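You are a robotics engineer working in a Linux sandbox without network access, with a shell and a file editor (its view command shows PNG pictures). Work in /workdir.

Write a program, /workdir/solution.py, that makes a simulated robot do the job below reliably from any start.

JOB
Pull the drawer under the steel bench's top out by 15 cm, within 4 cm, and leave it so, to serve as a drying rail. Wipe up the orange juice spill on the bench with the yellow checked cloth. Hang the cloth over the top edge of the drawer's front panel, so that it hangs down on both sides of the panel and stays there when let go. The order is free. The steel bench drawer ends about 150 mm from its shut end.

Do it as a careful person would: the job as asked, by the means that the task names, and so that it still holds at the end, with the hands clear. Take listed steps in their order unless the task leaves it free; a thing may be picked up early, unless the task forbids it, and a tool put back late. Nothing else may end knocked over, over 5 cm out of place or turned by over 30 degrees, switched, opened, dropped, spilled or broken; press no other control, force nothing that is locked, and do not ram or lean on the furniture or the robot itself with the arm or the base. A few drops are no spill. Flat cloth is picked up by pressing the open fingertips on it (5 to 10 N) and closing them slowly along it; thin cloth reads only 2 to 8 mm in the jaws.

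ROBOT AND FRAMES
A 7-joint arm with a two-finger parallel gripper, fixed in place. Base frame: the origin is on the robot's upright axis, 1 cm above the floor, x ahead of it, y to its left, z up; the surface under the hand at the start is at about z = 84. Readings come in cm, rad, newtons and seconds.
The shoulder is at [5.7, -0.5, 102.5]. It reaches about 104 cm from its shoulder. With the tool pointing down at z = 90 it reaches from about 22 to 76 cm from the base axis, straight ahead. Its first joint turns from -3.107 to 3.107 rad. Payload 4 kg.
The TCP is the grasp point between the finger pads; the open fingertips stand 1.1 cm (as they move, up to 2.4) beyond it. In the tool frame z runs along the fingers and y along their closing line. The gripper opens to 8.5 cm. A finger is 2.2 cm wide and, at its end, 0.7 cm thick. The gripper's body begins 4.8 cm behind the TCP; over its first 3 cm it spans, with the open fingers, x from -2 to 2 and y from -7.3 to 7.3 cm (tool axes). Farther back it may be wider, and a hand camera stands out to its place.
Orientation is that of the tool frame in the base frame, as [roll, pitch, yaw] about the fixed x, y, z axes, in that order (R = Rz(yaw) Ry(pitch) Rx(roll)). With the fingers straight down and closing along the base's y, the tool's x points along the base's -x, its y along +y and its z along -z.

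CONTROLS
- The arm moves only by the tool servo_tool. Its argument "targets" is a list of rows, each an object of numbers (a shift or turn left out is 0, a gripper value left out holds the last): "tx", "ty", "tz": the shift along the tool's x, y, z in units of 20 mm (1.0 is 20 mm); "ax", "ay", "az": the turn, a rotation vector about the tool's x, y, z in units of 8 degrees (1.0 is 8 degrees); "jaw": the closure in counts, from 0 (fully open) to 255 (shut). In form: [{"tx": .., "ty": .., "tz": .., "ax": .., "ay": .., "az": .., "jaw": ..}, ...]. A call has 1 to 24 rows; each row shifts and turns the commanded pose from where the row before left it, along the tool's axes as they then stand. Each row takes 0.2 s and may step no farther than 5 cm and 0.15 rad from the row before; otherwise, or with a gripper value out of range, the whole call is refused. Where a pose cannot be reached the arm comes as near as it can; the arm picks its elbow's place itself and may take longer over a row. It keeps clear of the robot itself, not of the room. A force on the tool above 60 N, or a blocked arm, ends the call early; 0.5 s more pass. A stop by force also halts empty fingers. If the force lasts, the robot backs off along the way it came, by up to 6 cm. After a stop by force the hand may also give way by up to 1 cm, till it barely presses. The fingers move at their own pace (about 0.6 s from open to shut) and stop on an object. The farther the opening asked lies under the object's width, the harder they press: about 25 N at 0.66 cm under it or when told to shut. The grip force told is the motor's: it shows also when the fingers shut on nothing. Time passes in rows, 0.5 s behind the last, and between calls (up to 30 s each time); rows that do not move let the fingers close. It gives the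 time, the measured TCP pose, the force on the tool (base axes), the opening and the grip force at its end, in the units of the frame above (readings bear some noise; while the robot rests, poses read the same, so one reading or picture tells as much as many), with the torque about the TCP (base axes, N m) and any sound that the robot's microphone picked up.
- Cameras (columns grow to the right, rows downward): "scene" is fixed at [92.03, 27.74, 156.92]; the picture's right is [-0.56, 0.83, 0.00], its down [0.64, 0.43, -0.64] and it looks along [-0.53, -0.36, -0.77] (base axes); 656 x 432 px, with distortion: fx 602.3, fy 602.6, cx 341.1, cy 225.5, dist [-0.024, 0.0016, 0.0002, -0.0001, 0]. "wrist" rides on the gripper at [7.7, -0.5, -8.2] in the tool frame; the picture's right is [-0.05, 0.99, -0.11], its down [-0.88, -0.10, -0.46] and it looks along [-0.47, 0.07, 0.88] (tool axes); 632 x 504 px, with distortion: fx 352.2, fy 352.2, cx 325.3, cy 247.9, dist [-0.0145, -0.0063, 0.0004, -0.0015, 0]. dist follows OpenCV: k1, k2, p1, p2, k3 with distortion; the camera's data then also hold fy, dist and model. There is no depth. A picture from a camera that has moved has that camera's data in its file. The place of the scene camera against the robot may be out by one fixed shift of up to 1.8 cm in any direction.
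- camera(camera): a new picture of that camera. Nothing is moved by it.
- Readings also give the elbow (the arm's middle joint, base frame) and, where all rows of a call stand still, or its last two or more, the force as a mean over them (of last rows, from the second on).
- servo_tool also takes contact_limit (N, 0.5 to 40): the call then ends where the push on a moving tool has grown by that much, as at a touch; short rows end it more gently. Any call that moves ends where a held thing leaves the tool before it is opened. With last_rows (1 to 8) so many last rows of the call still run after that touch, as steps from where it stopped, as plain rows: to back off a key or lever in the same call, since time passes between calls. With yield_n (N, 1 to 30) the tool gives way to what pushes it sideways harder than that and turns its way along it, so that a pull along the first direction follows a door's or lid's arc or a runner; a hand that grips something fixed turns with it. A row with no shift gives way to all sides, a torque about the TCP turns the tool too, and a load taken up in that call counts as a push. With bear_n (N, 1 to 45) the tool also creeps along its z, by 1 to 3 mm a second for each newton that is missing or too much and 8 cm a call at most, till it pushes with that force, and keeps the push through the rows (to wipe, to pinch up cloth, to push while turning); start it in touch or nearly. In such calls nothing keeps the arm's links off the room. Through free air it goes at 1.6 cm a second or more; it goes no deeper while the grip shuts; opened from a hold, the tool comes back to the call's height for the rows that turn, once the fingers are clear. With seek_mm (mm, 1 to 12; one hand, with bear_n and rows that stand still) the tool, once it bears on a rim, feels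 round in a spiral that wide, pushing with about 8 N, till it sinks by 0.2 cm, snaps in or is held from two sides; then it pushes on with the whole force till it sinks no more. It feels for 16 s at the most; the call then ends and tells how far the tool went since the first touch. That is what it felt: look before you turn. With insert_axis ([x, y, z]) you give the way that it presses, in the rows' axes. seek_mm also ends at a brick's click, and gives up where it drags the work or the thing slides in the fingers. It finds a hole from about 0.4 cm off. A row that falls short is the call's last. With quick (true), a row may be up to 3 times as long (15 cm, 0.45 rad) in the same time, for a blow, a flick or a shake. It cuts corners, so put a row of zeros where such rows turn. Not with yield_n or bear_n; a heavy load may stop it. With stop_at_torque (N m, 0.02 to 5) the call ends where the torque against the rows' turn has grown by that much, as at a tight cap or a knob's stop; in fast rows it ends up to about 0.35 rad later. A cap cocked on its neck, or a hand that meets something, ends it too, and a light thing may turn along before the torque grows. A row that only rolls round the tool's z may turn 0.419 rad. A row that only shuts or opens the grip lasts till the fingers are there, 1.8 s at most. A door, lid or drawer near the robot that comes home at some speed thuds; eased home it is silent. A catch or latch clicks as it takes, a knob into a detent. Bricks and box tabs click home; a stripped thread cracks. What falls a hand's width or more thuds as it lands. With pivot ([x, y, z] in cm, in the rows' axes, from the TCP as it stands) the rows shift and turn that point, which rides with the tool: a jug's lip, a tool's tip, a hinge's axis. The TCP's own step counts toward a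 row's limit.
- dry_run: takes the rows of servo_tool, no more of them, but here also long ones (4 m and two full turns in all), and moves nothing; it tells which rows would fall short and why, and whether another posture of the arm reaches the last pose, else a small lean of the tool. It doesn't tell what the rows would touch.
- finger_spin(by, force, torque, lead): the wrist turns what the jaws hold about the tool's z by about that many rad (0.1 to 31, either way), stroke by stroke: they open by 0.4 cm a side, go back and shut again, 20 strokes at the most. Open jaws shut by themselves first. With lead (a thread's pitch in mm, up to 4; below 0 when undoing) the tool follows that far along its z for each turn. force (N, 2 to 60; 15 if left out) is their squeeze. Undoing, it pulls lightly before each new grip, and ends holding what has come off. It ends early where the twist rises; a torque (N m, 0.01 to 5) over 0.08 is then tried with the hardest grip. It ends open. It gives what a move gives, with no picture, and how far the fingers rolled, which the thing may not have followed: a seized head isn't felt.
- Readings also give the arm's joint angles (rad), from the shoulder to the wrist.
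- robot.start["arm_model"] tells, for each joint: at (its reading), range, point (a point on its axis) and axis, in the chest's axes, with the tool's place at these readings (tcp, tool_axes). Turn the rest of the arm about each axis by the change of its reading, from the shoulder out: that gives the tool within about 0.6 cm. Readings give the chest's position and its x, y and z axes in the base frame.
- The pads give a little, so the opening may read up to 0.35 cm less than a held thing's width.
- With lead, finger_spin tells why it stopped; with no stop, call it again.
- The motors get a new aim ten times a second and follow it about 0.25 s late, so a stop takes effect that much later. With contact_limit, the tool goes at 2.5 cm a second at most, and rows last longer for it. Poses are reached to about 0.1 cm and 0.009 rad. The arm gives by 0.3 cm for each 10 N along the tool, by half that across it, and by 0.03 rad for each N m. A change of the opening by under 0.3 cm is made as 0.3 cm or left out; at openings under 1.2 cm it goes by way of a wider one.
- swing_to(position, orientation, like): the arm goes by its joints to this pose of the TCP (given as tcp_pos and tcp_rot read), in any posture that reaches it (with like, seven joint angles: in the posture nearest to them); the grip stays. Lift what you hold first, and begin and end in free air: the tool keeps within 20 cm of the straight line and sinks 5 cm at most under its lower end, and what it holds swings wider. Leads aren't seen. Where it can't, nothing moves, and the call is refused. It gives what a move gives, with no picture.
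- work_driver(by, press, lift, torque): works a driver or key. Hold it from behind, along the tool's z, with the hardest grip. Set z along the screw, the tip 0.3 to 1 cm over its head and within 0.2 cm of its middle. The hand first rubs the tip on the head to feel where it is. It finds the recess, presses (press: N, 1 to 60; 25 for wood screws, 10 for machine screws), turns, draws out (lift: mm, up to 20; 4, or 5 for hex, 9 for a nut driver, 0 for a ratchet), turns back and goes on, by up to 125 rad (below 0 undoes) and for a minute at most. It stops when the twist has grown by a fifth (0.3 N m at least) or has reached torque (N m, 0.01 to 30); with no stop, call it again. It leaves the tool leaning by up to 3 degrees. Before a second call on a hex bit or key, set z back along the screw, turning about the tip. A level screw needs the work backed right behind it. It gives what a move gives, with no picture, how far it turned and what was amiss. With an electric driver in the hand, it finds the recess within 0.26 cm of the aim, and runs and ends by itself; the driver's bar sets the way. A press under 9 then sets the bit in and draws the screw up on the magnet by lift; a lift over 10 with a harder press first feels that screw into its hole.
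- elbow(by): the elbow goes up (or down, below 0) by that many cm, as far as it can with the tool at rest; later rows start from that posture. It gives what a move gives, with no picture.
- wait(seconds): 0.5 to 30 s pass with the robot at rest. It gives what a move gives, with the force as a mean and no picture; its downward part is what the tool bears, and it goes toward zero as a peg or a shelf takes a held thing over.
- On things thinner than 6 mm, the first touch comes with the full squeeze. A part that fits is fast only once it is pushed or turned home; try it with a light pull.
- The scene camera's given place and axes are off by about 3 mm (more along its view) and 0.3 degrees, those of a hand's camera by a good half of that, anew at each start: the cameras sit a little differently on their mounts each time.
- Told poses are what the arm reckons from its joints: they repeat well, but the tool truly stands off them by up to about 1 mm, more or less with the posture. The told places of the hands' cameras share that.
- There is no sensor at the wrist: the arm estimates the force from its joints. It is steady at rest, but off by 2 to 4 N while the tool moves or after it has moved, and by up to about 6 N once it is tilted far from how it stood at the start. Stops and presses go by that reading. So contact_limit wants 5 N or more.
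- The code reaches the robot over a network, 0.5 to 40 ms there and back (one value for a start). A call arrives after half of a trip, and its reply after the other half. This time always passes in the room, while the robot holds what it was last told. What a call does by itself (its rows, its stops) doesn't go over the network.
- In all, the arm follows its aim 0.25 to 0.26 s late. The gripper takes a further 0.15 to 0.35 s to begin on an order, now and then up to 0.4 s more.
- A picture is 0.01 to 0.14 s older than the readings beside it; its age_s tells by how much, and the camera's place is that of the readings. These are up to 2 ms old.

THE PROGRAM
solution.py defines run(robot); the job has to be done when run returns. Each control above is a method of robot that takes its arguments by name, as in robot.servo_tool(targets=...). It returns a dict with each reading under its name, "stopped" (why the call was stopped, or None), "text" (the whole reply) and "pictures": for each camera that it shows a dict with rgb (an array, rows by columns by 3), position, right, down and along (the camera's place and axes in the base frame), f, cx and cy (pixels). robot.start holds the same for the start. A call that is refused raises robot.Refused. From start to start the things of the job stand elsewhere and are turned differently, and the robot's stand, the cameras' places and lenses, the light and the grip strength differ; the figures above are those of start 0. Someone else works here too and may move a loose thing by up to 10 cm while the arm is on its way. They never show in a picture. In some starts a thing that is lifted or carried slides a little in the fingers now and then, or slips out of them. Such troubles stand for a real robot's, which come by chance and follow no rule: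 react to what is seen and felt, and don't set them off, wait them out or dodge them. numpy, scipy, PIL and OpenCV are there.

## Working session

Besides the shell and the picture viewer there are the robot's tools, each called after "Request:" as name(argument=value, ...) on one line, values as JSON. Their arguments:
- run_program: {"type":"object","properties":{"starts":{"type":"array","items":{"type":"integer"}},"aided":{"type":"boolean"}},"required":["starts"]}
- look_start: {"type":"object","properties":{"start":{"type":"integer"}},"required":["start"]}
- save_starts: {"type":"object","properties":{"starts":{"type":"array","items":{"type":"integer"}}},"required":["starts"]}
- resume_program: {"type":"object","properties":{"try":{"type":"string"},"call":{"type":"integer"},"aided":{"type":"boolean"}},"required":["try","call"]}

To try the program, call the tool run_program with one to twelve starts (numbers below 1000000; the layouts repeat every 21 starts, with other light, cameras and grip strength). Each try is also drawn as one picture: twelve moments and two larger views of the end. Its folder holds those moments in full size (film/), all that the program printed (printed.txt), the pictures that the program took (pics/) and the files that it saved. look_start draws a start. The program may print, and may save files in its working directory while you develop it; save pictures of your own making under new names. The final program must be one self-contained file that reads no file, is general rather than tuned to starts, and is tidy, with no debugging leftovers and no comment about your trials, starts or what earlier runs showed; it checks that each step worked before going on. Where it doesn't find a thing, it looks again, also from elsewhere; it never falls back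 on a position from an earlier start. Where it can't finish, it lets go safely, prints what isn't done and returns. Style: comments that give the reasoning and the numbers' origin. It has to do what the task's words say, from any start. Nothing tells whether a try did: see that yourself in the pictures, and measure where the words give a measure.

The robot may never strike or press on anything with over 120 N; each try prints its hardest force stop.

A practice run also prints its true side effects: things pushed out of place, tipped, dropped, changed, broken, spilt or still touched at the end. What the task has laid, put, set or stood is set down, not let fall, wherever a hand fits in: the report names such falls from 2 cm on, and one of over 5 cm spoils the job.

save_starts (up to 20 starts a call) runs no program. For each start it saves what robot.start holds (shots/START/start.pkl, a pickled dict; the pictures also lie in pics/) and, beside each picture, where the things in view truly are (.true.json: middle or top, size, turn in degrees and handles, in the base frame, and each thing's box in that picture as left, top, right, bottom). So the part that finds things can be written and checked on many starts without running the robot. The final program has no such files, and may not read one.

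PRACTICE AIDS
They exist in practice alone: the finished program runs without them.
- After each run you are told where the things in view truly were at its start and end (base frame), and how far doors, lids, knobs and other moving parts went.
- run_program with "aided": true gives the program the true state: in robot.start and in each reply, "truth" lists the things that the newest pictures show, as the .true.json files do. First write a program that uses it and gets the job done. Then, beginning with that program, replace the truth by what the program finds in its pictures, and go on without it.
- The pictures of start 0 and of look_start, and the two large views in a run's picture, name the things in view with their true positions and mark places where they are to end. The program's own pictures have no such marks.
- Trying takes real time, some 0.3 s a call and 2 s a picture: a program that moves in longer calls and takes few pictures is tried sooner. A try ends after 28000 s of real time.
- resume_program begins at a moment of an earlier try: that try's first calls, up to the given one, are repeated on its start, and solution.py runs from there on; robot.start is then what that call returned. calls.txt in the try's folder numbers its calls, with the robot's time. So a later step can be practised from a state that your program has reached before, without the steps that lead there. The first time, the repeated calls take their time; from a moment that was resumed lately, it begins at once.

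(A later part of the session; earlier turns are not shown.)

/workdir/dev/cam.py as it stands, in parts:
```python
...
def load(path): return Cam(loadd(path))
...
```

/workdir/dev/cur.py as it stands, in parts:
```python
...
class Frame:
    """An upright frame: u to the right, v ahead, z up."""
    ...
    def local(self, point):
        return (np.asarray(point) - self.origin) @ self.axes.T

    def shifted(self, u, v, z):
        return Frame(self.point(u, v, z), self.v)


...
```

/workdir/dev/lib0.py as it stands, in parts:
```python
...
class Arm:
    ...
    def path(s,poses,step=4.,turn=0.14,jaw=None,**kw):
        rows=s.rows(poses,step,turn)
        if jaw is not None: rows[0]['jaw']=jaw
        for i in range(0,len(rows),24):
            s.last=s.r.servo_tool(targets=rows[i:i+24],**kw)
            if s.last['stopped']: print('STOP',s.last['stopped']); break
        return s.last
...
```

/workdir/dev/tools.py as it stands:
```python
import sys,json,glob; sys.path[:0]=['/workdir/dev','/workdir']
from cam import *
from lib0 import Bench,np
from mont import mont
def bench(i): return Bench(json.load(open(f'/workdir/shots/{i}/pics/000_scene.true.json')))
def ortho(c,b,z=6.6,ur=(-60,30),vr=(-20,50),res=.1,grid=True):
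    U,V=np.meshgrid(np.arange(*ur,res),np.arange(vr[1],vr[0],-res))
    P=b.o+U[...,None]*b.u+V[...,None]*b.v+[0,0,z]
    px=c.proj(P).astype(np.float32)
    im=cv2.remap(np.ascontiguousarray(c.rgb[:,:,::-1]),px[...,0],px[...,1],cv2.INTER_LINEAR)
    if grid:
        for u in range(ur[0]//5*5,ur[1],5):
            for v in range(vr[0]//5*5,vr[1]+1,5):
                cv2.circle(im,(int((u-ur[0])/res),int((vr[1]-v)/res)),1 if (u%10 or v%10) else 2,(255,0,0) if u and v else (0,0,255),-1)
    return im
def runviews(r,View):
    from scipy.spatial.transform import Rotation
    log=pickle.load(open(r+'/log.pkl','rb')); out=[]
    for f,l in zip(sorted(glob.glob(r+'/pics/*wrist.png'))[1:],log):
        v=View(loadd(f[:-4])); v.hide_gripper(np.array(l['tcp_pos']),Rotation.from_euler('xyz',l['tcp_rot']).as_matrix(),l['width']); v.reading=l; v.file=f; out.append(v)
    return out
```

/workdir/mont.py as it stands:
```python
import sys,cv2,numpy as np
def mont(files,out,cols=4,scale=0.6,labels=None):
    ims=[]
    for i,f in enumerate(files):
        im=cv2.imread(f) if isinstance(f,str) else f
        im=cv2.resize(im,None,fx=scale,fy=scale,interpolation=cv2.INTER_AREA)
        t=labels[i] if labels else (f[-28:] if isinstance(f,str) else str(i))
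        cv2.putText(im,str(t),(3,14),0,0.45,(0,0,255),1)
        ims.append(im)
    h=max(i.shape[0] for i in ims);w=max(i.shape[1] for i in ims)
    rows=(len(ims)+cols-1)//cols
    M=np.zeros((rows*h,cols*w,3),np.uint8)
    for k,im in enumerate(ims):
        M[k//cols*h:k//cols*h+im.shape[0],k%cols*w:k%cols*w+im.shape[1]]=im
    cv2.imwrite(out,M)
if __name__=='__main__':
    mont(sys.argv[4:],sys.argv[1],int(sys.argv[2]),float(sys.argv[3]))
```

Request:
run_program(starts=[21,22,23,24,25,26,27,28,29,30,31,33], aided=true)

```text
start 21: the program ran to its end; ended at 115 s after 60 calls; force stops 0; side effects: none; picture: runs/014_start21/film.png
truly, at the start (base frame, cm): steel bench drawer middle [81.3, 1.1, 69.9], slid to 0.0 (shut 0.0, open 60.5); cleaning cloth middle [53.3, 15.6, 84.3], its own corners [[29.8, 13.3, 83.8], [55.0, -7.1, 83.8], [75.8, 17.6, 84.3], [50.7, 37.9, 84.6]], 100% lying open
truly, at the end (base frame, cm): steel bench drawer middle [72.6, -9.9, 69.9], slid to 14.02 (shut 0.0, open 60.5); cleaning cloth middle [55.8, -23.4, 76.3], its own corners [[63.2, -19.2, 67.4], [59.5, -29.4, 73.8], [58.7, -29.5, 71.3], [59.6, -14.5, 70.1]], 15% lying open; used paper cup middle [84.0, 7.6, 87.0], turned -67.0 degrees; teaspoon middle [57.7, -5.6, 66.6], turned 51.0 degrees; teaspoon middle [54.4, -4.3, 66.6], turned 60.0 degrees; teaspoon middle [60.6, -7.9, 66.6], turned 51.0 degrees; teaspoon middle [63.5, -10.2, 66.6], turned 51.0 degrees; teaspoon middle [66.4, -12.5, 66.6], turned 51.0 degrees; fork middle [71.7, -14.2, 67.0], turned 51.0 degrees; fork middle [74.7, -16.5, 67.0], turned 51.0 degrees; fork middle [77.7, -18.9, 67.0], turned 51.0 degrees
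truly, parts that move: steel bench drawer slides from 0 (shut) to 605 (open) mm: 0 at the start, 0 to 140.2 on the way, 140.2 at the end; cleaning pail handle turns from 93 (shut) to -93 (open) degrees: 93 at the start, 93 to 93 on the way, 93 at the end; pump bottle of dish soap pump slides from 0 (shut) to 13 (open) mm: -0 at the start, -0 to -0 on the way, -0 at the end
first -0.0 0.42 0.6 0.81
second -0.0 0.5 0.1 0.89
[0.19° u-0.08 v0.10 z0.25] -0.0
pull force [ 5.64 20.79 -1.5 ] 2.36
out 14.1
spill [-5.8  8.2] [ 3.8 16.4]
cloth [-30.34  14.61] 982.4000000000002 [-17.2  14.2] [ 0.  0. -1.] 0.04813166338888314
pinch [-17.11  14.31   2.56] 0.59 72.8
  carry 75.9 0.53 None
  carry 79.3 0.53 None
  carry 85.7 0.53 None
  carry 88.8 0.53 None
  carry 91.3 0.53 None
left 0.32000000000000006 1.0
  carry 94.5 0.53 None
  carry 99.3 0.53 None

start 22: the program ran to its end; ended at 104 s after 60 calls; force stops 0; side effects: none; picture: runs/014_start22/film.png
truly, at the start (base frame, cm): steel bench drawer middle [56.1, -61.3, 71.4], slid to 0.0 (shut 0.0, open 60.5); cleaning cloth middle [49.5, -30.5, 85.8], its own corners [[32.8, -13.8, 85.3], [33.1, -46.2, 85.3], [65.4, -46.5, 85.8], [65.0, -14.3, 85.9]], 100% lying open; used paper cup middle [57.1, -55.8, 88.5], turned -108.0 degrees; bread crumb middle [67.4, -29.7, 85.9], turned 82.0 degrees; pump bottle of dish soap pump middle [73.2, -37.0, 101.4], slid to -0.0 (shut 0.0, open 1.3); bread crumb middle [67.6, -20.5, 85.9], turned 49.0 degrees; pump bottle of dish soap middle [73.4, -38.0, 92.4], turned -81.0 degrees; bread crumb middle [71.3, -24.7, 85.8], turned -11.0 degrees; bread crumb middle [73.1, -30.7, 85.7], turned 62.0 degrees; lid middle [78.0, -26.7, 106.5], turned -90.0 degrees
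truly, at the end (base frame, cm): steel bench drawer middle [42.2, -61.6, 71.4], slid to 13.93 (shut 0.0, open 60.5); cleaning cloth middle [21.2, -57.9, 75.8], its own corners [[25.0, -63.6, 68.2], [17.8, -66.4, 67.6], [17.7, -65.3, 65.8], [27.8, -65.2, 72.0]], 19% lying open; used paper cup middle [60.5, -56.4, 88.5], turned -114.0 degrees; pump bottle of dish soap pump middle [73.2, -37.0, 101.4], slid to -0.0 (shut 0.0, open 1.3); teaspoon middle [36.1, -47.3, 68.1], turned 1.0 degrees; teaspoon middle [36.0, -43.6, 68.1], turned 1.0 degrees; teaspoon middle [33.9, -50.6, 68.1], turned -4.0 degrees; teaspoon middle [36.2, -54.7, 68.1], turned 1.0 degrees; teaspoon middle [36.3, -58.4, 68.1], turned 1.0 degrees; pump bottle of dish soap middle [73.4, -38.0, 92.4], turned -81.0 degrees; fork middle [38.3, -63.6, 68.5], turned 1.0 degrees; used fork middle [61.5, -73.2, 86.6], turned -93.0 degrees; fork middle [38.4, -67.4, 68.5], turned 1.0 degrees; fork middle [38.5, -71.2, 68.5], turned 1.0 degrees; used teaspoon middle [67.0, -73.2, 86.2], turned -81.0 degrees; lid middle [78.0, -26.7, 106.5], turned -90.0 degrees
truly, parts that move: steel bench drawer slides from 0 (shut) to 605 (open) mm: 0 at the start, 0 to 139.3 on the way, 139.3 at the end; pump bottle of dish soap pump slides from 0 (shut) to 13 (open) mm: -0 at the start, -0 to -0 on the way, -0 at the end; cleaning pail handle turns from 93 (shut) to -93 (open) degrees: 93 at the start, 93 to 93 on the way, 93 at the end
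first -0.0 0.43 0.3 0.86
second -0.0 0.52 0.0 0.88
[-0.16° u-0.02 v-0.09 z-0.15] -0.0
pull force [ 3.   20.14  1.8 ] 2.36
out 13.9
spill [-6.   8.4] [ 4.  16.2]
cloth [-30.37  14.66] 1001.0000000000002 [-17.   14.6] [ 0.  0. -1.] 0.028082276142382068
pinch [-16.91  14.66   2.9 ] 0.59 63.0
  carry 66.1 0.43 None
  carry 69.4 0.43 None
  carry 76.1 0.43 None
  carry 79.0 0.43 None
  carry 81.5 0.43 None
left 0.0 1.0
  carry 84.7 0.43 None
  carry 89.7 0.43 None

start 23: the program crashed; ended at 71 s after 36 calls; force stops 1, the hardest at 60 N; side effects: dish soap tipped; cloth is still touched; cloth was laid on the spill, not wiped over it; picture: runs/014_start23/film.png
truly, at the start (base frame, cm): steel bench drawer middle [84.9, 2.0, 69.9], slid to 0.0 (shut 0.0, open 60.5); cleaning cloth middle [57.2, 17.0, 84.4], its own corners [[33.7, 15.1, 83.9], [58.5, -5.7, 83.9], [79.7, 18.7, 84.4], [55.0, 39.3, 85.0]], 100% lying open
truly, at the end (base frame, cm): steel bench drawer middle [75.9, -8.9, 69.9], slid to 14.12 (shut 0.0, open 60.5); cleaning cloth middle [83.8, 36.0, 87.3], its own corners [[77.4, 38.5, 84.3], [84.0, 32.3, 84.4], [86.6, 31.7, 86.0], [82.3, 39.4, 84.4]], 26% lying open; pump bottle of dish soap middle [95.0, 35.3, 86.7], turned -62.0 degrees; used teacup middle [102.8, 24.0, 87.6], turned -40.0 degrees; used paper cup middle [90.5, 9.0, 87.0], turned -75.0 degrees; used mug middle [111.3, 35.1, 89.3], turned -20.0 degrees; crumpled tissue middle [70.0, 48.0, 85.7]; return tray middle [117.0, 20.7, 85.2], turned -40.0 degrees; used plate middle [123.8, 16.4, 85.5], turned -40.0 degrees
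truly, parts that move: steel bench drawer slides from 0 (shut) to 605 (open) mm: 0 at the start, 0 to 141.2 on the way, 141.2 at the end; cleaning pail handle turns from 93 (shut) to -93 (open) degrees: 93 at the start, 93 to 93 on the way, 93 at the end
first -0.0 0.38 0.6 0.88
second -0.0 0.49 0.0 0.89
[0.15° u0.06 v0.17 z0.35] -0.0
pull force [ 7.15 21.97 -1.1 ] 2.35
out 14.2
spill [-8.6 42. ] [34.8 49.8]
cloth [-30.45  14.98] 978.0000000000002 [-17.2  14.6] [ 0.  0. -1.] 0.05969626168224299
pinch [-17.09  14.76   2.44] 0.88 63.0
  carry 66.1 0.88 None
  carry 71.0 0.8 stopped in row 20: the force on the tool passed its limit at 60 N (the readings are from after the stop); the commanded pose is now the measured one
Traceback (most recent call last):
  File "solution.py", line 702, in run
    wipe(arm,b,wet)
    ~~~~^^^^^^^^^^^
  File "solution.py", line 655, in wipe
    carry(arm, [aloft(arm, bench, left - 24, middle - 1, 35), on_top(left - 3, middle)], 3.5)
    ~~~~~^^^^^^^^^^^^^^^^^^^^^^^^^^^^^^^^^^^^^^^^^^^^^^^^^^^^^^^^^^^^^^^^^^^^^^^^^^^^^^^^^^^^
  File "solution.py", line 609, in carry
    raise Failed(f"the arm was stopped: {arm.reading['stopped']}")
<run_path>.Failed: the arm was stopped: stopped in row 20: the force on the tool passed its limit at 60 N (the readings are from after the stop); the commanded pose is now the measured one

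start 24: the program ran to its end; ended at 109 s after 60 calls; force stops 0; side effects: none; picture: runs/014_start24/film.png
truly, at the start (base frame, cm): steel bench drawer middle [83.9, 2.0, 70.9], slid to 0.0 (shut 0.0, open 60.5); cleaning cloth middle [56.6, 17.9, 85.4], its own corners [[33.0, 16.7, 84.9], [57.2, -4.8, 84.9], [79.1, 18.9, 85.4], [55.0, 40.2, 85.5]], 100% lying open; bread crumb middle [58.9, 38.1, 85.4], turned 9.0 degrees; bread crumb middle [68.0, 34.4, 85.4], turned 160.0 degrees; bread crumb middle [68.7, 37.6, 85.4], turned 142.0 degrees
truly, at the end (base frame, cm): steel bench drawer middle [74.3, -8.8, 70.9], slid to 14.45 (shut 0.0, open 60.5); cleaning cloth middle [57.1, -21.2, 76.9], its own corners [[59.7, -18.8, 67.2], [60.2, -27.0, 74.8], [60.5, -28.0, 71.8], [60.3, -13.6, 69.8]], 15% lying open; used paper cup middle [88.0, 12.0, 88.0], turned -62.0 degrees; teaspoon middle [59.7, -3.8, 67.7], turned 49.0 degrees; teaspoon middle [63.6, -5.9, 67.7], turned 58.0 degrees; teaspoon middle [55.1, -3.5, 67.7], turned 53.0 degrees; teaspoon middle [65.3, -8.7, 67.7], turned 49.0 degrees; teaspoon middle [68.1, -11.1, 67.7], turned 49.0 degrees; fork middle [73.3, -13.0, 68.1], turned 49.0 degrees; pump bottle of dish soap pump middle [88.0, 29.5, 100.9], slid to -0.0 (shut 0.0, open 1.3); fork middle [76.1, -15.5, 68.1], turned 49.0 degrees; fork middle [79.0, -18.0, 68.1], turned 49.0 degrees; pump bottle of dish soap middle [89.0, 29.3, 91.9], turned -12.0 degrees
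truly, parts that move: steel bench drawer slides from 0 (shut) to 605 (open) mm: 0 at the start, 0 to 144.5 on the way, 144.5 at the end; cleaning pail handle turns from 93 (shut) to -93 (open) degrees: 93 at the start, 93 to 93 on the way, 93 at the end; pump bottle of dish soap pump slides from 0 (shut) to 13 (open) mm: -0 at the start, -0 to -0 on the way, -0 at the end
first -0.0 0.4 0.1 0.89
second -0.0 0.49 0.2 0.66
[-0.21° u0.52 v-0.07 z0.05] -0.0
pull force [ 6.04  9.03 -0.2 ] 2.36
out 14.5
spill [-6.   8.6] [ 3.6 16.4]
cloth [-30.49  15.02] 979.2800000000002 [-17.4  14.2] [ 0.  0. -1.] 0.030887559516542547
pinch [-17.34  14.21   2.66] 0.76 66.6
  carry 69.8 0.72 None
  carry 73.3 0.72 None
  carry 79.6 0.72 None
  carry 82.7 0.72 None
  carry 85.0 0.72 None
left 0.0 1.0
  carry 88.2 0.72 None
  carry 93.0 0.68 None

start 25: the program ran to its end; ended at 157 s after 94 calls; force stops 0; side effects: none; picture: runs/014_start25/film.png
truly, at the start (base frame, cm): steel bench drawer middle [89.7, -5.2, 71.5], slid to 0.0 (shut 0.0, open 60.5); cleaning cloth middle [62.7, 11.2, 86.0], its own corners [[39.2, 10.5, 85.4], [62.9, -11.5, 85.5], [85.2, 11.7, 86.0], [61.6, 33.5, 86.1]], 100% lying open; bread crumb middle [65.4, 31.6, 86.0], turned 59.0 degrees
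truly, at the end (base frame, cm): steel bench drawer middle [79.1, -16.7, 71.5], slid to 15.59 (shut 0.0, open 60.5); cleaning cloth middle [61.3, -29.1, 77.9], its own corners [[70.9, -24.4, 72.0], [63.4, -35.6, 78.6], [63.6, -36.8, 76.0], [65.7, -20.8, 70.6]], 18% lying open; bread crumb middle [68.9, 14.8, 85.9], turned 27.0 degrees; bread crumb middle [65.0, 16.7, 85.9], turned -50.0 degrees; used paper cup middle [95.7, -2.4, 88.6], turned -43.0 degrees; bread crumb middle [74.8, 20.7, 86.0], turned 121.0 degrees; teaspoon middle [65.9, -9.6, 68.3], turned 42.0 degrees; teaspoon middle [67.4, -13.9, 68.3], turned 48.0 degrees; teaspoon middle [61.9, -8.9, 68.3], turned 48.0 degrees; teaspoon middle [72.8, -18.9, 68.3], turned 48.0 degrees; fork middle [78.0, -20.9, 68.6], turned 48.0 degrees; bread crumb middle [68.9, 26.9, 86.0], turned 120.0 degrees; bread crumb middle [79.2, 25.0, 85.9], turned 70.0 degrees; fork middle [80.8, -23.5, 68.6], turned 48.0 degrees; fork middle [83.6, -26.0, 68.6], turned 48.0 degrees
truly, parts that move: steel bench drawer slides from 0 (shut) to 605 (open) mm: 0 at the start, 0 to 198.4 on the way, 155.9 at the end; cleaning pail handle turns from 93 (shut) to -93 (open) degrees: 93 at the start, 93 to 93 on the way, 93 at the end
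first -0.0 0.39 -0.2 0.86
second 0.1 0.46 0.0 0.88
[-0.05° u0.45 v-0.08 z0.15] 0.1
pull force [ 4.7  13.67 -0.1 ] 2.37
pull force [ 4.   12.21  1.4 ] 2.31
pull force [ -5.47 -11.65   4.  ] 2.37
out 15.5
spill [-5.8  8.8] [ 3.8 16.6]
cloth [-30.41  15.01] 965.8800000000002 [-17.4  14.6] [ 0.  0. -1.] 0.04115138592750533
pinch [-17.34  14.61   2.57] 0.73 114.8
  carry 117.9 0.65 None
  carry 121.2 0.65 None
  carry 127.5 0.65 None
  carry 130.7 0.6 None
  carry 133.0 0.47 None
left 0.0 1.0
  carry 136.4 0.47 None
  carry 141.2 0.52 None

start 26: the program crashed; ended at 75 s after 36 calls; force stops 0; side effects: dish soap tipped; bottle tipped; cloth is still touched; cloth was laid on the spill, not wiped over it; picture: runs/014_start26/film.png
truly, at the start (base frame, cm): steel bench drawer middle [73.7, 49.5, 70.3], slid to 0.0 (shut 0.0, open 60.5); cleaning cloth middle [42.2, 47.1, 84.8], its own corners [[23.5, 32.8, 84.3], [55.5, 28.7, 84.3], [60.2, 60.7, 84.8], [28.3, 64.6, 85.8]], 100% lying open
truly, at the end (base frame, cm): steel bench drawer middle [71.9, 35.2, 70.3], slid to 14.38 (shut 0.0, open 60.5); cleaning cloth middle [57.9, 80.0, 89.4], its own corners [[41.4, 83.1, 91.0], [61.0, 80.8, 86.5], [58.4, 80.3, 85.2], [49.7, 91.2, 85.1]], 27% lying open; lid middle [63.0, 79.0, 87.7], turned -103.0 degrees; used paper cup middle [67.5, 64.7, 87.4], turned -19.0 degrees; water bottle middle [52.9, 81.4, 87.7], turned -103.0 degrees; pump bottle of dish soap middle [65.4, 89.3, 87.6], turned -41.0 degrees; used teacup middle [76.4, 77.7, 88.0], turned -7.0 degrees; used mug middle [77.6, 91.7, 89.6], turned 13.0 degrees; pump bottle of dish soap pump middle [70.6, 96.7, 88.4], slid to -0.0 (shut 0.0, open 1.3); used bowl middle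 [58.9, 98.0, 87.9], turned -25.0 degrees; crumpled tissue middle [34.4, 82.2, 86.1]; return tray middle [90.1, 82.6, 85.6], turned -7.0 degrees; measuring jug middle [43.1, 98.3, 91.7], turned -77.0 degrees; used teaspoon middle [89.8, 63.0, 85.2], turned 1.0 degrees; used fork middle [89.1, 57.6, 85.6], turned -11.0 degrees; used plate middle [98.2, 82.7, 85.9], turned -7.0 degrees
truly, parts that move: steel bench drawer slides from 0 (shut) to 605 (open) mm: 0 at the start, 0 to 143.8 on the way, 143.8 at the end; cleaning pail handle turns from 93 (shut) to -93 (open) degrees: 93 at the start, 93 to 93 on the way, 93 at the end; pump bottle of dish soap pump slides from 0 (shut) to 13 (open) mm: -0 at the start, -0 to -0 on the way, -0 at the end
first -0.0 0.39 0.6 0.83
second -0.0 0.48 0.0 0.89
[-0.31° u-0.04 v0.08 z0.05] -0.0
pull force [ 1.42 17.18 -1.4 ] 2.35
out 14.4
spill [-8.6 42.2] [34.8 49.8]
cloth [-30.68  14.37] 1013.2800000000002 [-17.   13.6] [ 0.  0. -1.] 0.0471426928826032
pinch [-16.94  13.62   2.65] 0.76 66.4
  carry 69.5 0.64 None
  carry 74.9 0.53 stopped in row 21: the arm was blocked (hand on something outside); the commanded pose is now the measured one
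Traceback (most recent call last):
  File "solution.py", line 702, in run
    wipe(arm,b,wet)
    ~~~~^^^^^^^^^^^
  File "solution.py", line 655, in wipe
    carry(arm, [aloft(arm, bench, left - 24, middle - 1, 35), on_top(left - 3, middle)], 3.5)
    ~~~~~^^^^^^^^^^^^^^^^^^^^^^^^^^^^^^^^^^^^^^^^^^^^^^^^^^^^^^^^^^^^^^^^^^^^^^^^^^^^^^^^^^^^
  File "solution.py", line 609, in carry
    raise Failed(f"the arm was stopped: {arm.reading['stopped']}")
<run_path>.Failed: the arm was stopped: stopped in row 21: the arm was blocked (hand on something outside); the commanded pose is now the measured one

start 27: the program ran to its end; ended at 105 s after 60 calls; force stops 0; side effects: none; picture: runs/014_start27/film.png
truly, at the start (base frame, cm): steel bench drawer middle [86.8, -16.5, 70.0], slid to 0.0 (shut 0.0, open 60.5); cleaning cloth middle [62.5, 3.5, 84.5], its own corners [[39.0, 6.1, 84.0], [59.4, -19.0, 84.0], [84.8, 0.9, 84.5], [64.5, 25.9, 84.7]], 100% lying open
truly, at the end (base frame, cm): steel bench drawer middle [75.9, -25.5, 70.0], slid to 14.22 (shut 0.0, open 60.5); cleaning cloth middle [57.3, -35.2, 75.5], its own corners [[60.0, -30.3, 66.4], [60.9, -42.2, 68.7], [59.8, -42.3, 67.9], [63.1, -33.5, 67.6]], 18% lying open; used paper cup middle [93.5, -10.2, 87.1], turned -87.0 degrees; teaspoon middle [60.9, -20.4, 66.8], turned 52.0 degrees; teaspoon middle [64.6, -21.1, 66.8], turned 39.0 degrees; teaspoon middle [63.4, -13.0, 66.8], turned 34.0 degrees; teaspoon middle [66.3, -24.0, 66.8], turned 34.0 degrees; teaspoon middle [69.3, -26.8, 66.8], turned 39.0 degrees; fork middle [74.2, -29.5, 67.2], turned 39.0 degrees; fork middle [76.6, -32.5, 67.2], turned 39.0 degrees; fork middle [79.0, -35.4, 67.2], turned 39.0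 degrees
truly, parts that move: steel bench drawer slides from 0 (shut) to 605 (open) mm: 0 at the start, 0 to 142.2 on the way, 142.2 at the end; cleaning pail handle turns from 93 (shut) to -93 (open) degrees: 93 at the start, 93 to 93 on the way, 93 at the end; pump bottle of dish soap pump slides from 0 (shut) to 13 (open) mm: -0 at the start, -0 to -0 on the way, -0 at the end
first -0.0 0.39 0.4 0.86
second -0.0 0.47 0.0 0.81
[-0.11° u0.21 v-0.24 z-0.15] -0.0
pull force [ 1.4  14.91  3.2 ] 2.35
out 14.2
spill [-5.6  8.6] [ 4.  16.4]
cloth [-30.56  14.88] 1012.4000000000002 [-17.   14.4] [ 0.  0. -1.] 0.03614775725593668
pinch [-16.88  14.46   2.92] 0.52 63.8
  carry 67.0 0.52 None
  carry 70.3 0.52 None
  carry 76.7 0.52 None
  carry 79.7 0.52 None
  carry 82.0 0.52 None
left 0.0 1.0
  carry 85.3 0.52 None
  carry 90.1 0.52 None

start 28: the program crashed; ended at 75 s after 39 calls; force stops 1, the hardest at 65 N; side effects: bottle tipped; cloth is still touched; cloth was laid on the spill, not wiped over it; picture: runs/014_start28/film.png
truly, at the start (base frame, cm): steel bench drawer middle [82.7, -15.2, 71.7], slid to 0.0 (shut 0.0, open 60.5); cleaning cloth middle [58.0, 4.4, 86.2], its own corners [[34.5, 6.6, 85.6], [55.3, -18.2, 85.7], [80.4, 2.1, 86.2], [59.5, 26.5, 87.4]], 100% lying open; bread crumb middle [75.7, 14.3, 86.1], turned 65.0 degrees; bread crumb middle [66.4, 29.7, 86.2], turned 75.0 degrees; lid middle [83.4, 21.3, 106.9], turned -8.0 degrees; water bottle middle [83.4, 21.3, 96.5], turned -8.0 degrees
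truly, at the end (base frame, cm): steel bench drawer middle [71.5, -24.7, 71.7], slid to 14.61 (shut 0.0, open 60.5); cleaning cloth middle [97.3, 18.8, 90.2], its own corners [[90.1, 22.5, 86.0], [89.9, 17.6, 87.0], [89.5, 14.8, 86.2], [100.3, 23.9, 91.8]], 23% lying open; pump bottle of dish soap middle [96.9, 12.7, 92.9], turned -67.0 degrees; pump bottle of dish soap pump middle [97.3, 13.8, 101.8], slid to -0.0 (shut 0.0, open 1.3); water bottle middle [92.0, 22.8, 89.3], turned -113.0 degrees; used teacup middle [104.3, 3.0, 89.4], turned -49.0 degrees; used paper cup middle [86.4, -7.2, 88.8], turned -63.0 degrees; used mug middle [114.6, 12.5, 91.0], turned -29.0 degrees; used bowl middle [105.1, 29.7, 89.3], turned -8.0 degrees; crumpled tissue middle [75.9, 32.7, 87.4]; return tray middle [117.7, -2.6, 87.0], turned -49.0 degrees; measuring jug middle [93.9, 40.8, 93.1], turned -120.0 degrees; used teaspoon middle [104.1, -16.7, 86.6], turned -42.0 degrees; used fork middle [100.0, -20.3, 87.0], turned -54.0 degrees; used plate middle [123.7, -8.0, 87.3], turned -49.0 degrees
truly, parts that move: steel bench drawer slides from 0 (shut) to 605 (open) mm: 0 at the start, 0 to 146.1 on the way, 146.1 at the end; cleaning pail handle turns from 93 (shut) to -93 (open) degrees: 93 at the start, 93 to 93 on the way, 93 at the end; pump bottle of dish soap pump slides from 0 (shut) to 13 (open) mm: -0 at the start, -0 to -0 on the way, -0 at the end
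first -0.0 0.41 0.9 0.83
second -0.0 0.49 0.1 0.89
[-0.45° u-0.00 v0.13 z0.05] -0.0
pull force [ 4.82 12.89  0.2 ] 2.37
out 14.5
spill [-8.2 41.4] [34.8 49.8]
cloth [-30.21  13.99] 961.1600000000002 [-17.2  13.6] [ 0.  0. -1.] 0.05896164883902948
pinch [-17.18  13.69   2.64] 0.71 65.2
  carry 68.5 0.6 None
  carry 73.4 0.48 None
  carry 74.5 0.48 stopped in row 3: the force on the tool passed its limit at 65 N (the readings are from after the stop); the commanded pose is now the measured one
Traceback (most recent call last):
  File "solution.py", line 702, in run
    wipe(arm,b,wet)
    ~~~~^^^^^^^^^^^
  File "solution.py", line 658, in wipe
    carry(arm, [on_top(left - 3, middle)] * 3 + strokes + [on_top(right + 6, middle)], 3.0,
    ~~~~~^^^^^^^^^^^^^^^^^^^^^^^^^^^^^^^^^^^^^^^^^^^^^^^^^^^^^^^^^^^^^^^^^^^^^^^^^^^^^^^^^^
  File "solution.py", line 609, in carry
    raise Failed(f"the arm was stopped: {arm.reading['stopped']}")
<run_path>.Failed: the arm was stopped: stopped in row 3: the force on the tool passed its limit at 65 N (the readings are from after the stop); the commanded pose is now the measured one

start 29: the program ran to its end; ended at 105 s after 60 calls; force stops 0; side effects: none; picture: runs/014_start29/film.png
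truly, at the start (base frame, cm): steel bench drawer middle [90.5, -4.8, 71.5], slid to 0.0 (shut 0.0, open 60.5); cleaning cloth middle [63.8, 12.0, 86.0], its own corners [[40.2, 11.6, 85.5], [63.6, -10.7, 85.5], [86.3, 12.2, 86.0], [63.0, 34.2, 87.2]], 100% lying open; bread crumb middle [70.0, 36.4, 86.0], turned 138.0 degrees; bread crumb middle [73.4, 35.6, 86.0], turned 25.0 degrees
truly, at the end (base frame, cm): steel bench drawer middle [80.8, -15.0, 71.5], slid to 14.04 (shut 0.0, open 60.5); cleaning cloth middle [62.7, -26.3, 76.9], its own corners [[70.1, -23.3, 67.9], [66.1, -30.5, 74.7], [65.0, -32.0, 73.7], [66.1, -19.1, 70.7]], 16% lying open; used paper cup middle [94.0, 5.8, 88.6], turned -82.0 degrees; teaspoon middle [66.4, -9.5, 68.3], turned 47.0 degrees; teaspoon middle [63.7, -6.9, 68.3], turned 47.0 degrees; teaspoon middle [69.1, -12.0, 68.3], turned 47.0 degrees; teaspoon middle [71.8, -14.5, 68.3], turned 47.0 degrees; teaspoon middle [74.5, -17.1, 68.3], turned 47.0 degrees; fork middle [79.7, -19.2, 68.7], turned 47.0 degrees; pump bottle of dish soap pump middle [96.5, 24.1, 101.5], slid to -0.0 (shut 0.0, open 1.3); fork middle [82.4, -21.8, 68.7], turned 47.0 degrees; lid middle [90.9, 31.3, 106.7], turned -80.0 degrees
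truly, parts that move: steel bench drawer slides from 0 (shut) to 605 (open) mm: 0 at the start, 0 to 140.4 on the way, 140.4 at the end; cleaning pail handle turns from 93 (shut) to -93 (open) degrees: 93 at the start, 93 to 93 on the way, 93 at the end; pump bottle of dish soap pump slides from 0 (shut) to 13 (open) mm: -0 at the start, -0 to -0 on the way, -0 at the end
first -0.0 0.41 0.9 0.81
second 0.2 0.47 0.0 0.88
[-0.40° u0.21 v0.06 z0.25] 0.2
pull force [ 1.65 17.49 -2.8 ] 2.37
out 14.1
spill [-5.8  8.4] [ 4.  16.4]
cloth [-30.47  14.98] 1015.1600000000002 [-17.   14.6] [ 0.  0. -1.] 0.022276650338231865
pinch [-16.89  14.71   2.5 ] 0.85 64.0
  carry 67.2 0.81 None
  carry 70.7 0.81 None
  carry 77.0 0.81 None
  carry 80.2 0.81 None
  carry 82.6 0.81 None
left 0.0 1.0
  carry 85.8 0.81 None
  carry 90.8 0.76 None

start 30: the program crashed; ended at 75 s after 38 calls; force stops 1, the hardest at 60 N; side effects: dish soap tipped; cloth is still touched; cloth was laid on the spill, not wiped over it; picture: runs/014_start30/film.png
truly, at the start (base frame, cm): steel bench drawer middle [59.5, -49.9, 71.4], slid to 0.0 (shut 0.0, open 60.5); cleaning cloth middle [53.4, -19.0, 85.9], its own corners [[36.9, -2.1, 85.3], [36.7, -34.4, 85.4], [69.0, -35.2, 85.8], [69.1, -3.0, 86.0]], 100% lying open
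truly, at the end (base frame, cm): steel bench drawer middle [45.0, -49.9, 71.4], slid to 14.52 (shut 0.0, open 60.5); cleaning cloth middle [84.6, -28.6, 88.0], its own corners [[80.4, -20.8, 85.8], [82.3, -32.1, 87.8], [81.3, -34.5, 86.4], [86.8, -18.3, 86.0]], 23% lying open; used teacup middle [87.9, -50.3, 89.0], turned -90.0 degrees; used paper cup middle [67.2, -49.4, 88.5], turned -117.0 degrees; used mug middle [101.9, -49.8, 90.7], turned -70.0 degrees; used bowl middle [103.8, -30.6, 88.9], turned -45.0 degrees; return tray middle [94.4, -63.3, 86.6], turned -90.0 degrees; bread crumb middle [56.5, -21.5, 85.9], turned 24.0 degrees; used plate middle [95.4, -71.3, 86.9], turned -90.0 degrees
truly, parts that move: steel bench drawer slides from 0 (shut) to 605 (open) mm: 0 at the start, 0 to 145.2 on the way, 145.2 at the end; cleaning pail handle turns from 93 (shut) to -93 (open) degrees: 93 at the start, 93 to 93 on the way, 93 at the end
first -0.0 0.47 0.5 0.82
second -0.0 0.52 0.4 0.36
[-0.24° u0.60 v0.16 z0.35] -0.0
pull force [ 1.87 17.49 -4.8 ] 2.35
out 14.6
spill [-6.8 42.4] [34.8 49.8]
cloth [-30.43  13.87] 950.9600000000002 [-17.4  13.6] [ 0.  0. -1.] 0.08833063209076175
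pinch [-17.32  13.7    2.41] 0.88 66.5
  carry 69.6 0.84 None
  carry 74.5 0.77 stopped in row 21: the force on the tool passed its limit at 60 N (the readings are from after the stop); the commanded pose is now the measured one
Traceback (most recent call last):
  File "solution.py", line 702, in run
    wipe(arm,b,wet)
    ~~~~^^^^^^^^^^^
  File "solution.py", line 655, in wipe
    carry(arm, [aloft(arm, bench, left - 24, middle - 1, 35), on_top(left - 3, middle)], 3.5)
    ~~~~~^^^^^^^^^^^^^^^^^^^^^^^^^^^^^^^^^^^^^^^^^^^^^^^^^^^^^^^^^^^^^^^^^^^^^^^^^^^^^^^^^^^^
  File "solution.py", line 609, in carry
    raise Failed(f"the arm was stopped: {arm.reading['stopped']}")
<run_path>.Failed: the arm was stopped: stopped in row 21: the force on the tool passed its limit at 60 N (the readings are from after the stop); the commanded pose is now the measured one

start 31: the program ran to its end; ended at 113 s after 60 calls; force stops 0; side effects: none; picture: runs/014_start31/film.png
truly, at the start (base frame, cm): steel bench drawer middle [58.6, -61.2, 70.3], slid to 0.0 (shut 0.0, open 60.5); cleaning cloth middle [51.6, -30.5, 84.7], its own corners [[34.7, -14.0, 84.2], [35.4, -46.4, 84.2], [67.7, -46.3, 84.7], [66.9, -14.1, 85.2]], 100% lying open
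truly, at the end (base frame, cm): steel bench drawer middle [43.7, -61.6, 70.3], slid to 14.91 (shut 0.0, open 60.5); cleaning cloth middle [22.7, -57.1, 76.0], its own corners [[26.5, -60.0, 66.7], [19.2, -64.0, 74.5], [18.6, -63.9, 73.0], [29.7, -56.4, 68.6]], 16% lying open; bread crumb middle [58.3, -33.1, 84.7], turned -52.0 degrees; teaspoon middle [37.4, -47.5, 67.0], turned 2.0 degrees; teaspoon middle [37.5, -51.2, 67.0], turned 2.0 degrees; teaspoon middle [35.9, -44.0, 67.0], turned 4.0 degrees; teaspoon middle [37.7, -54.9, 67.0], turned 2.0 degrees; teaspoon middle [37.8, -58.6, 67.0], turned 2.0 degrees; fork middle [39.9, -63.7, 67.4], turned 2.0 degrees; fork middle [40.0, -67.5, 67.4], turned 2.0 degrees; fork middle [40.1, -71.3, 67.4], turned 2.0 degrees
truly, parts that move: steel bench drawer slides from 0 (shut) to 605 (open) mm: 0 at the start, 0 to 149.1 on the way, 149.1 at the end; cleaning pail handle turns from 93 (shut) to -93 (open) degrees: 93 at the start, 93 to 93 on the way, 93 at the end; pump bottle of dish soap pump slides from 0 (shut) to 13 (open) mm: -0 at the start, -0 to -0 on the way, -0 at the end
first -0.0 0.5 0.2 0.87
second -0.0 0.57 0.1 0.89
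[0.34° u0.35 v-0.26 z0.25] -0.0
pull force [ 5.38 11.57  0.6 ] 2.36
out 14.9
spill [-5.6  8.6] [ 3.8 16.6]
cloth [-30.55  14.34] 996.9600000000002 [-17.2  14. ] [ 0.  0. -1.] 0.027885443583118
pinch [-17.11  14.1    2.54] 0.84 71.1
  carry 74.2 0.84 None
  carry 77.7 0.84 None
  carry 84.0 0.84 None
  carry 87.1 0.84 None
  carry 89.7 0.84 None
left 0.0 1.0
  carry 93.0 0.84 None
  carry 97.8 0.8 None

start 33: the program ran to its end; ended at 119 s after 60 calls; force stops 0; side effects: none; picture: runs/014_start33/film.png
truly, at the start (base frame, cm): steel bench drawer middle [70.3, 6.0, 70.0], slid to 0.0 (shut 0.0, open 60.5); cleaning cloth middle [42.8, 21.4, 84.5], its own corners [[19.3, 19.8, 84.0], [43.8, -1.3, 84.0], [65.3, 22.7, 84.5], [40.9, 43.7, 84.7]], 100% lying open
truly, at the end (base frame, cm): steel bench drawer middle [61.2, -4.8, 70.0], slid to 14.16 (shut 0.0, open 60.5); cleaning cloth middle [43.8, -16.8, 75.7], its own corners [[44.0, -12.8, 66.4], [48.0, -25.0, 69.6], [47.2, -25.3, 71.0], [49.8, -10.3, 69.3]], 18% lying open; bread crumb middle [47.0, 21.9, 84.5], turned 120.0 degrees; bread crumb middle [43.7, 24.6, 84.5], turned -105.0 degrees; teaspoon middle [43.7, 2.4, 66.8], turned 50.0 degrees; teaspoon middle [49.3, -2.4, 66.8], turned 50.0 degrees; teaspoon middle [52.1, -4.8, 66.8], turned 50.0 degrees; teaspoon middle [54.9, -7.2, 66.8], turned 50.0 degrees; fork middle [60.2, -9.0, 67.2], turned 50.0 degrees; fork middle [63.1, -11.5, 67.2], turned 50.0 degrees; fork middle [66.0, -14.0, 67.2], turned 50.0 degrees
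truly, parts that move: steel bench drawer slides from 0 (shut) to 605 (open) mm: 0 at the start, 0 to 141.6 on the way, 141.6 at the end; cleaning pail handle turns from 93 (shut) to -93 (open) degrees: 93 at the start, 93 to 93 on the way, 93 at the end
first -0.0 0.41 0.6 0.87
second 0.1 0.49 0.0 0.87
[0.14° u-0.01 v-0.01 z0.05] 0.1
pull force [ 7.81 21.22 -2.1 ] 2.35
out 14.3
spill [-5.8  8.4] [ 4.  16.4]
cloth [-30.27  14.9 ] 999.2800000000002 [-16.8  14.2] [ 0.  0. -1.] 0.041738567730802416
pinch [-16.75  14.22   2.76] 0.6 75.5
  carry 78.6 0.48 None
  carry 81.9 0.48 None
  carry 88.2 0.48 None
  carry 91.4 0.48 None
  carry 93.7 0.48 None
left 0.0 1.0
  carry 96.9 0.48 None
  carry 101.7 0.48 None
```

```bash
cd /workdir; python3 mont.py m1.png 6 0.52 $(for s in 21 22 24 25 27 29 31 33; do ls runs/014_start$s/pics/*wrist.png | tail -n 3; done); ls runs/014_start21/film runs/014_start21/pics | tr '\n' ' '
```

```text
runs/014_start21/film: 00_0s.png 01_19s.png 02_25s.png 03_38s.png 04_54s.png 05_73s.png 06_79s.png 07_85s.png 08_91s.png 09_99s.png 10_106s.png 11_115s.png  runs/014_start21/pics: 000_scene.json 000_scene.png 000_wrist.json 000_wrist.png 003_wrist.json 003_wrist.png 005_wrist.json 005_wrist.png 008_wrist.json 008_wrist.png 010_wrist.json 010_wrist.png 012_wrist.json 012_wrist.png 027_wrist.json 027_wrist.png 029_wrist.json 029_wrist.png 031_wrist.json 031_wrist.png 034_wrist.json 034_wrist.png 036_wrist.json 036_wrist.png 040_wrist.json 040_wrist.png 047_wrist.json 047_wrist.png 048_scene.json 048_scene.png 052_wrist.json 052_wrist.png 053_scene.json 053_scene.png 057_wrist.json 057_wrist.png 059_wrist.json 059_wrist.png 060_scene.json 060_scene.png 062_wrist.json 062_wrist.png 063_scene.json 063_scene.png 069_wrist.json 069_wrist.png 071_wrist.json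 071_wrist.png 074_wrist.json 074_wrist.png 
```

View /workdir/m1.png

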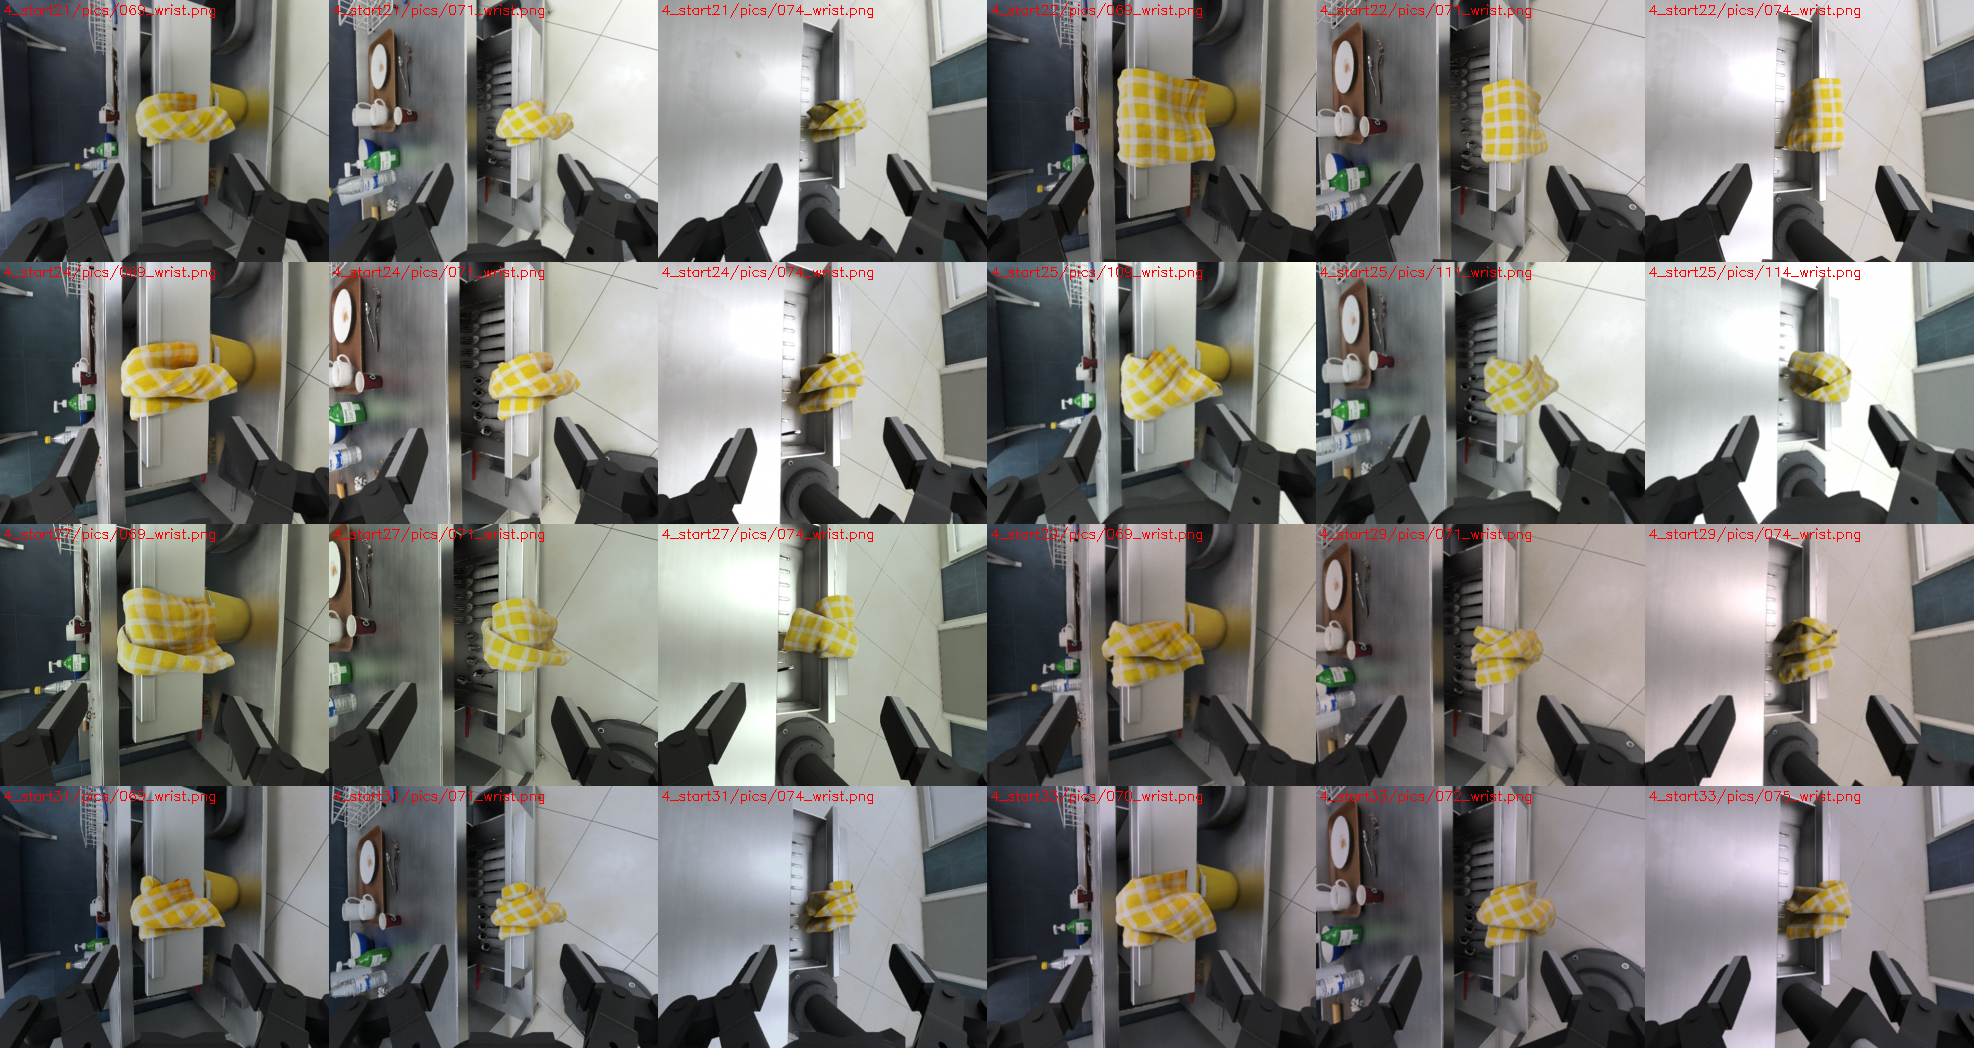

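```bash
cd /workdir && python3 mont.py m1.png 6 0.5 $(for s in 21 22 24 25 27 29 31 33; do ls runs/014_start$s/pics/*scene.png | tail -n 4 | head -n 3; done); cat > dev/rep.py <<'E'
import sys; sys.path.insert(0,'dev')
from tools import *
from cur import *
np.set_printoptions(precision=0,suppress=True,linewidth=200)
for r in sorted(glob.glob(f'runs/{sys.argv[1]}_*')):
    s=int(r.split('start')[1]); b=bench(s%21); T=Frame(b.o,b.v).shifted(0,2.5,6.6)
    log=pickle.load(open(r+'/log.pkl','rb')); print(s)
    for l in log:
        if 'cloth' in l and l['width']<3:
            c=l['cloth']; k=[x for x in c if 'corner' in x][0]
            print('  tcp',T.local(l['tcp_pos']),'mid',T.local(c['centre']),*T.local(c[k]), [T.local(t['centre']).round(1).tolist() for t in l['truth'] if 'paper cup' in t['name']])
E
python3 dev/rep.py 014
```

```text
21
  tcp [-10.  11.   4.] mid [-19.  10.   2.] [-22.  20.   0.] [-33.   9.   1.] [-23.   1.   0.] [-6. 13.  2.] [[-1.9, 27.4, 3.0]]
  tcp [ 9. 11.  4.] mid [-3. 11.  1.] [12. 14.  1.] [-19.  20.   1.] [-16.   1.   1.] [10.  9.  0.] [[-1.9, 27.4, 3.0]]
  tcp [-4. -7. 15.] mid [-5. -7. -1.] [-5. -0. -4.] [-12.  -7. -12.] [ -6. -11. -12.] [ 3. -8.  3.] [[-1.9, 27.4, 3.0]]
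  tcp [ -4. -23. -12.] mid [ -5. -14.  -8.] [ -2.  -6. -12.] [-11.  -7. -12.] [ -5. -23. -12.] [  3. -17.  -9.] []
22
  tcp [-10.  11.   4.] mid [-19.  12.   2.] [-20.  24.   1.] [-34.  13.   1.] [-29.  -2.   0.] [-7.  9.  2.] [[-5.5, 21.7, 3.0]]
  tcp [ 9. 10.  3.] mid [-3. 12.  1.] [11. 17.  0.] [-19.  16.   1.] [-15.  -3.  -0.] [12.  9.  1.] [[-4.8, 25.1, 3.0]]
  tcp [-4. -7. 15.] mid [-6. -6. -1.] [-10.   0. -12.] [-13.  -5. -13.] [ -2. -10.  -8.] [ 1. -8.  1.] [[-4.8, 25.1, 3.0]]
  tcp [ -4. -23. -13.] mid [ -4. -14.  -9.] [  2.  -7. -15.] [-13.  -7. -13.] [ -5. -23. -13.] [  6. -18. -16.] []
23
24
  tcp [-9. 11.  4.] mid [-20.  11.   2.] [-32.  15.   0.] [-33.   4.   0.] [-9.  7.  1.] [-7. 16.  1.] [[-3.6, 30.8, 2.9]]
  tcp [ 9. 11.  3.] mid [-3. 12.  1.] [-17.  18.   1.] [-21.   7.   0.] [10.  8.  1.] [11. 17.  1.] [[-3.6, 30.8, 2.9]]
  tcp [-3. -7. 15.] mid [-5. -7. -1.] [-7. -0. -4.] [-12.  -5. -14.] [ -2. -11.  -7.] [ 1. -9.  2.] [[-3.6, 30.8, 2.9]]
  tcp [ -3. -23. -13.] mid [ -4. -15.  -8.] [ -2.  -8. -14.] [-12.  -7. -13.] [ -1. -24. -13.] [  3. -18. -13.] []
25
  tcp [-10.  11.   4.] mid [-18.  10.   2.] [-21.  21.   2.] [-31.  15.   1.] [-26.  -1.   1.] [-6. 11.  2.] [[2.5, 26.7, 2.9]]
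  tcp [ 9. 11.  4.] mid [-2. 11.  1.] [11. 16.  0.] [-19.  19.   1.] [-15.   1.   1.] [12. 11.  3.] [[2.5, 26.7, 2.9]]
  tcp [-3. -7. 15.] mid [-5. -7. -1.] [-10.  -1.  -4.] [-13.  -6. -11.] [ -2. -12.  -9.] [ 2. -9.  2.] [[2.5, 26.7, 2.9]]
  tcp [ -3. -24. -13.] mid [ -4. -16.  -7.] [  2.  -7. -12.] [-10.  -8. -10.] [-10. -20.  -6.] [  3. -22.  -7.] []
26
27
  tcp [-10.  11.   4.] mid [-19.  10.   2.] [-16.  19.   0.] [-33.  10.   2.] [-32.   2.   0.] [-6. 12.  2.] [[-0.6, 29.7, 2.9]]
  tcp [ 9. 11.  3.] mid [-3. 10.  2.] [12. 11.  2.] [-15.  12.   2.] [-17.   1.   0.] [12. 11.  1.] [[-0.6, 29.7, 2.9]]
  tcp [-3. -7. 15.] mid [-5. -7. -2.] [-4. -1. -2.] [-12.  -4. -14.] [ -9. -10. -18.] [ 1. -9.  1.] [[-0.6, 29.7, 2.9]]
  tcp [ -4. -23. -13.] mid [ -4. -14.  -8.] [ -8.  -4. -11.] [ -6. -23. -13.] [ -2. -25. -12.] [ 0. -6. -9.] []
28
29
  tcp [-10.  11.   4.] mid [-19.  11.   2.] [-7. 16.  1.] [-30.  17.   1.] [-28.   2.   1.] [-7. 10.  0.] [[-4.7, 30.7, 2.9]]
  tcp [ 9. 11.  3.] mid [-4. 12.  1.] [11. 16.  1.] [-17.  19.   1.] [-20.   2.   1.] [12. 11.  1.] [[-4.7, 30.7, 2.9]]
  tcp [-4. -7. 15.] mid [-6. -7. -1.] [-6. -0. -0.] [-12.  -6. -14.] [ -9. -10. -15.] [ 0. -9. -9.] [[-4.7, 30.7, 2.9]]
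  tcp [ -4. -23. -13.] mid [ -5. -14.  -8.] [ -0.  -8. -14.] [-14.  -8. -13.] [-10. -18.  -6.] [ -2. -23. -13.] []
30
31
  tcp [-9. 11.  4.] mid [-19.  13.   2.] [-8. 13.  0.] [-32.  17.   1.] [-34.   5.   0.] [-7. 11.  3.] []
  tcp [ 9. 11.  4.] mid [-3. 12.  1.] [ 7. 16.  0.] [-17.  15.   1.] [-20.   3.   0.] [12. 11.  3.] [[-8.3, 32.1, 3.0]]
  tcp [-3. -7. 15.] mid [-5. -7. -1.] [-4. -0. -1.] [-12.  -4. -13.] [ -6. -11. -18.] [ 1. -9.  2.] [[-8.3, 32.1, 3.0]]
  tcp [ -4. -24. -13.] mid [ -5. -15.  -8.] [ -2.  -9. -13.] [-12.  -8. -13.] [ -7. -22. -12.] [  2. -20. -11.] []
33
  tcp [-10.  11.   4.] mid [-19.  11.   2.] [-9. 16.  0.] [-33.  13.   1.] [-33.   2.   0.] [-6. 10.  0.] []
  tcp [ 9. 11.  4.] mid [-3. 11.  2.] [ 9. 16.  0.] [-18.  12.   1.] [-15.  -2.   0.] [12. 11.  0.] [[0.2, 28.5, 2.9]]
  tcp [-4. -7. 15.] mid [-6. -6. -1.] [-6. -0. -1.] [-13.  -3. -13.] [-11. -10. -18.] [ 0. -9.  1.] [[0.2, 28.5, 2.9]]
  tcp [ -4. -23. -13.] mid [ -5. -14.  -8.] [ -1.  -7. -13.] [-13.  -6. -13.] [ -6. -23. -13.] [  3. -17. -14.] []
```

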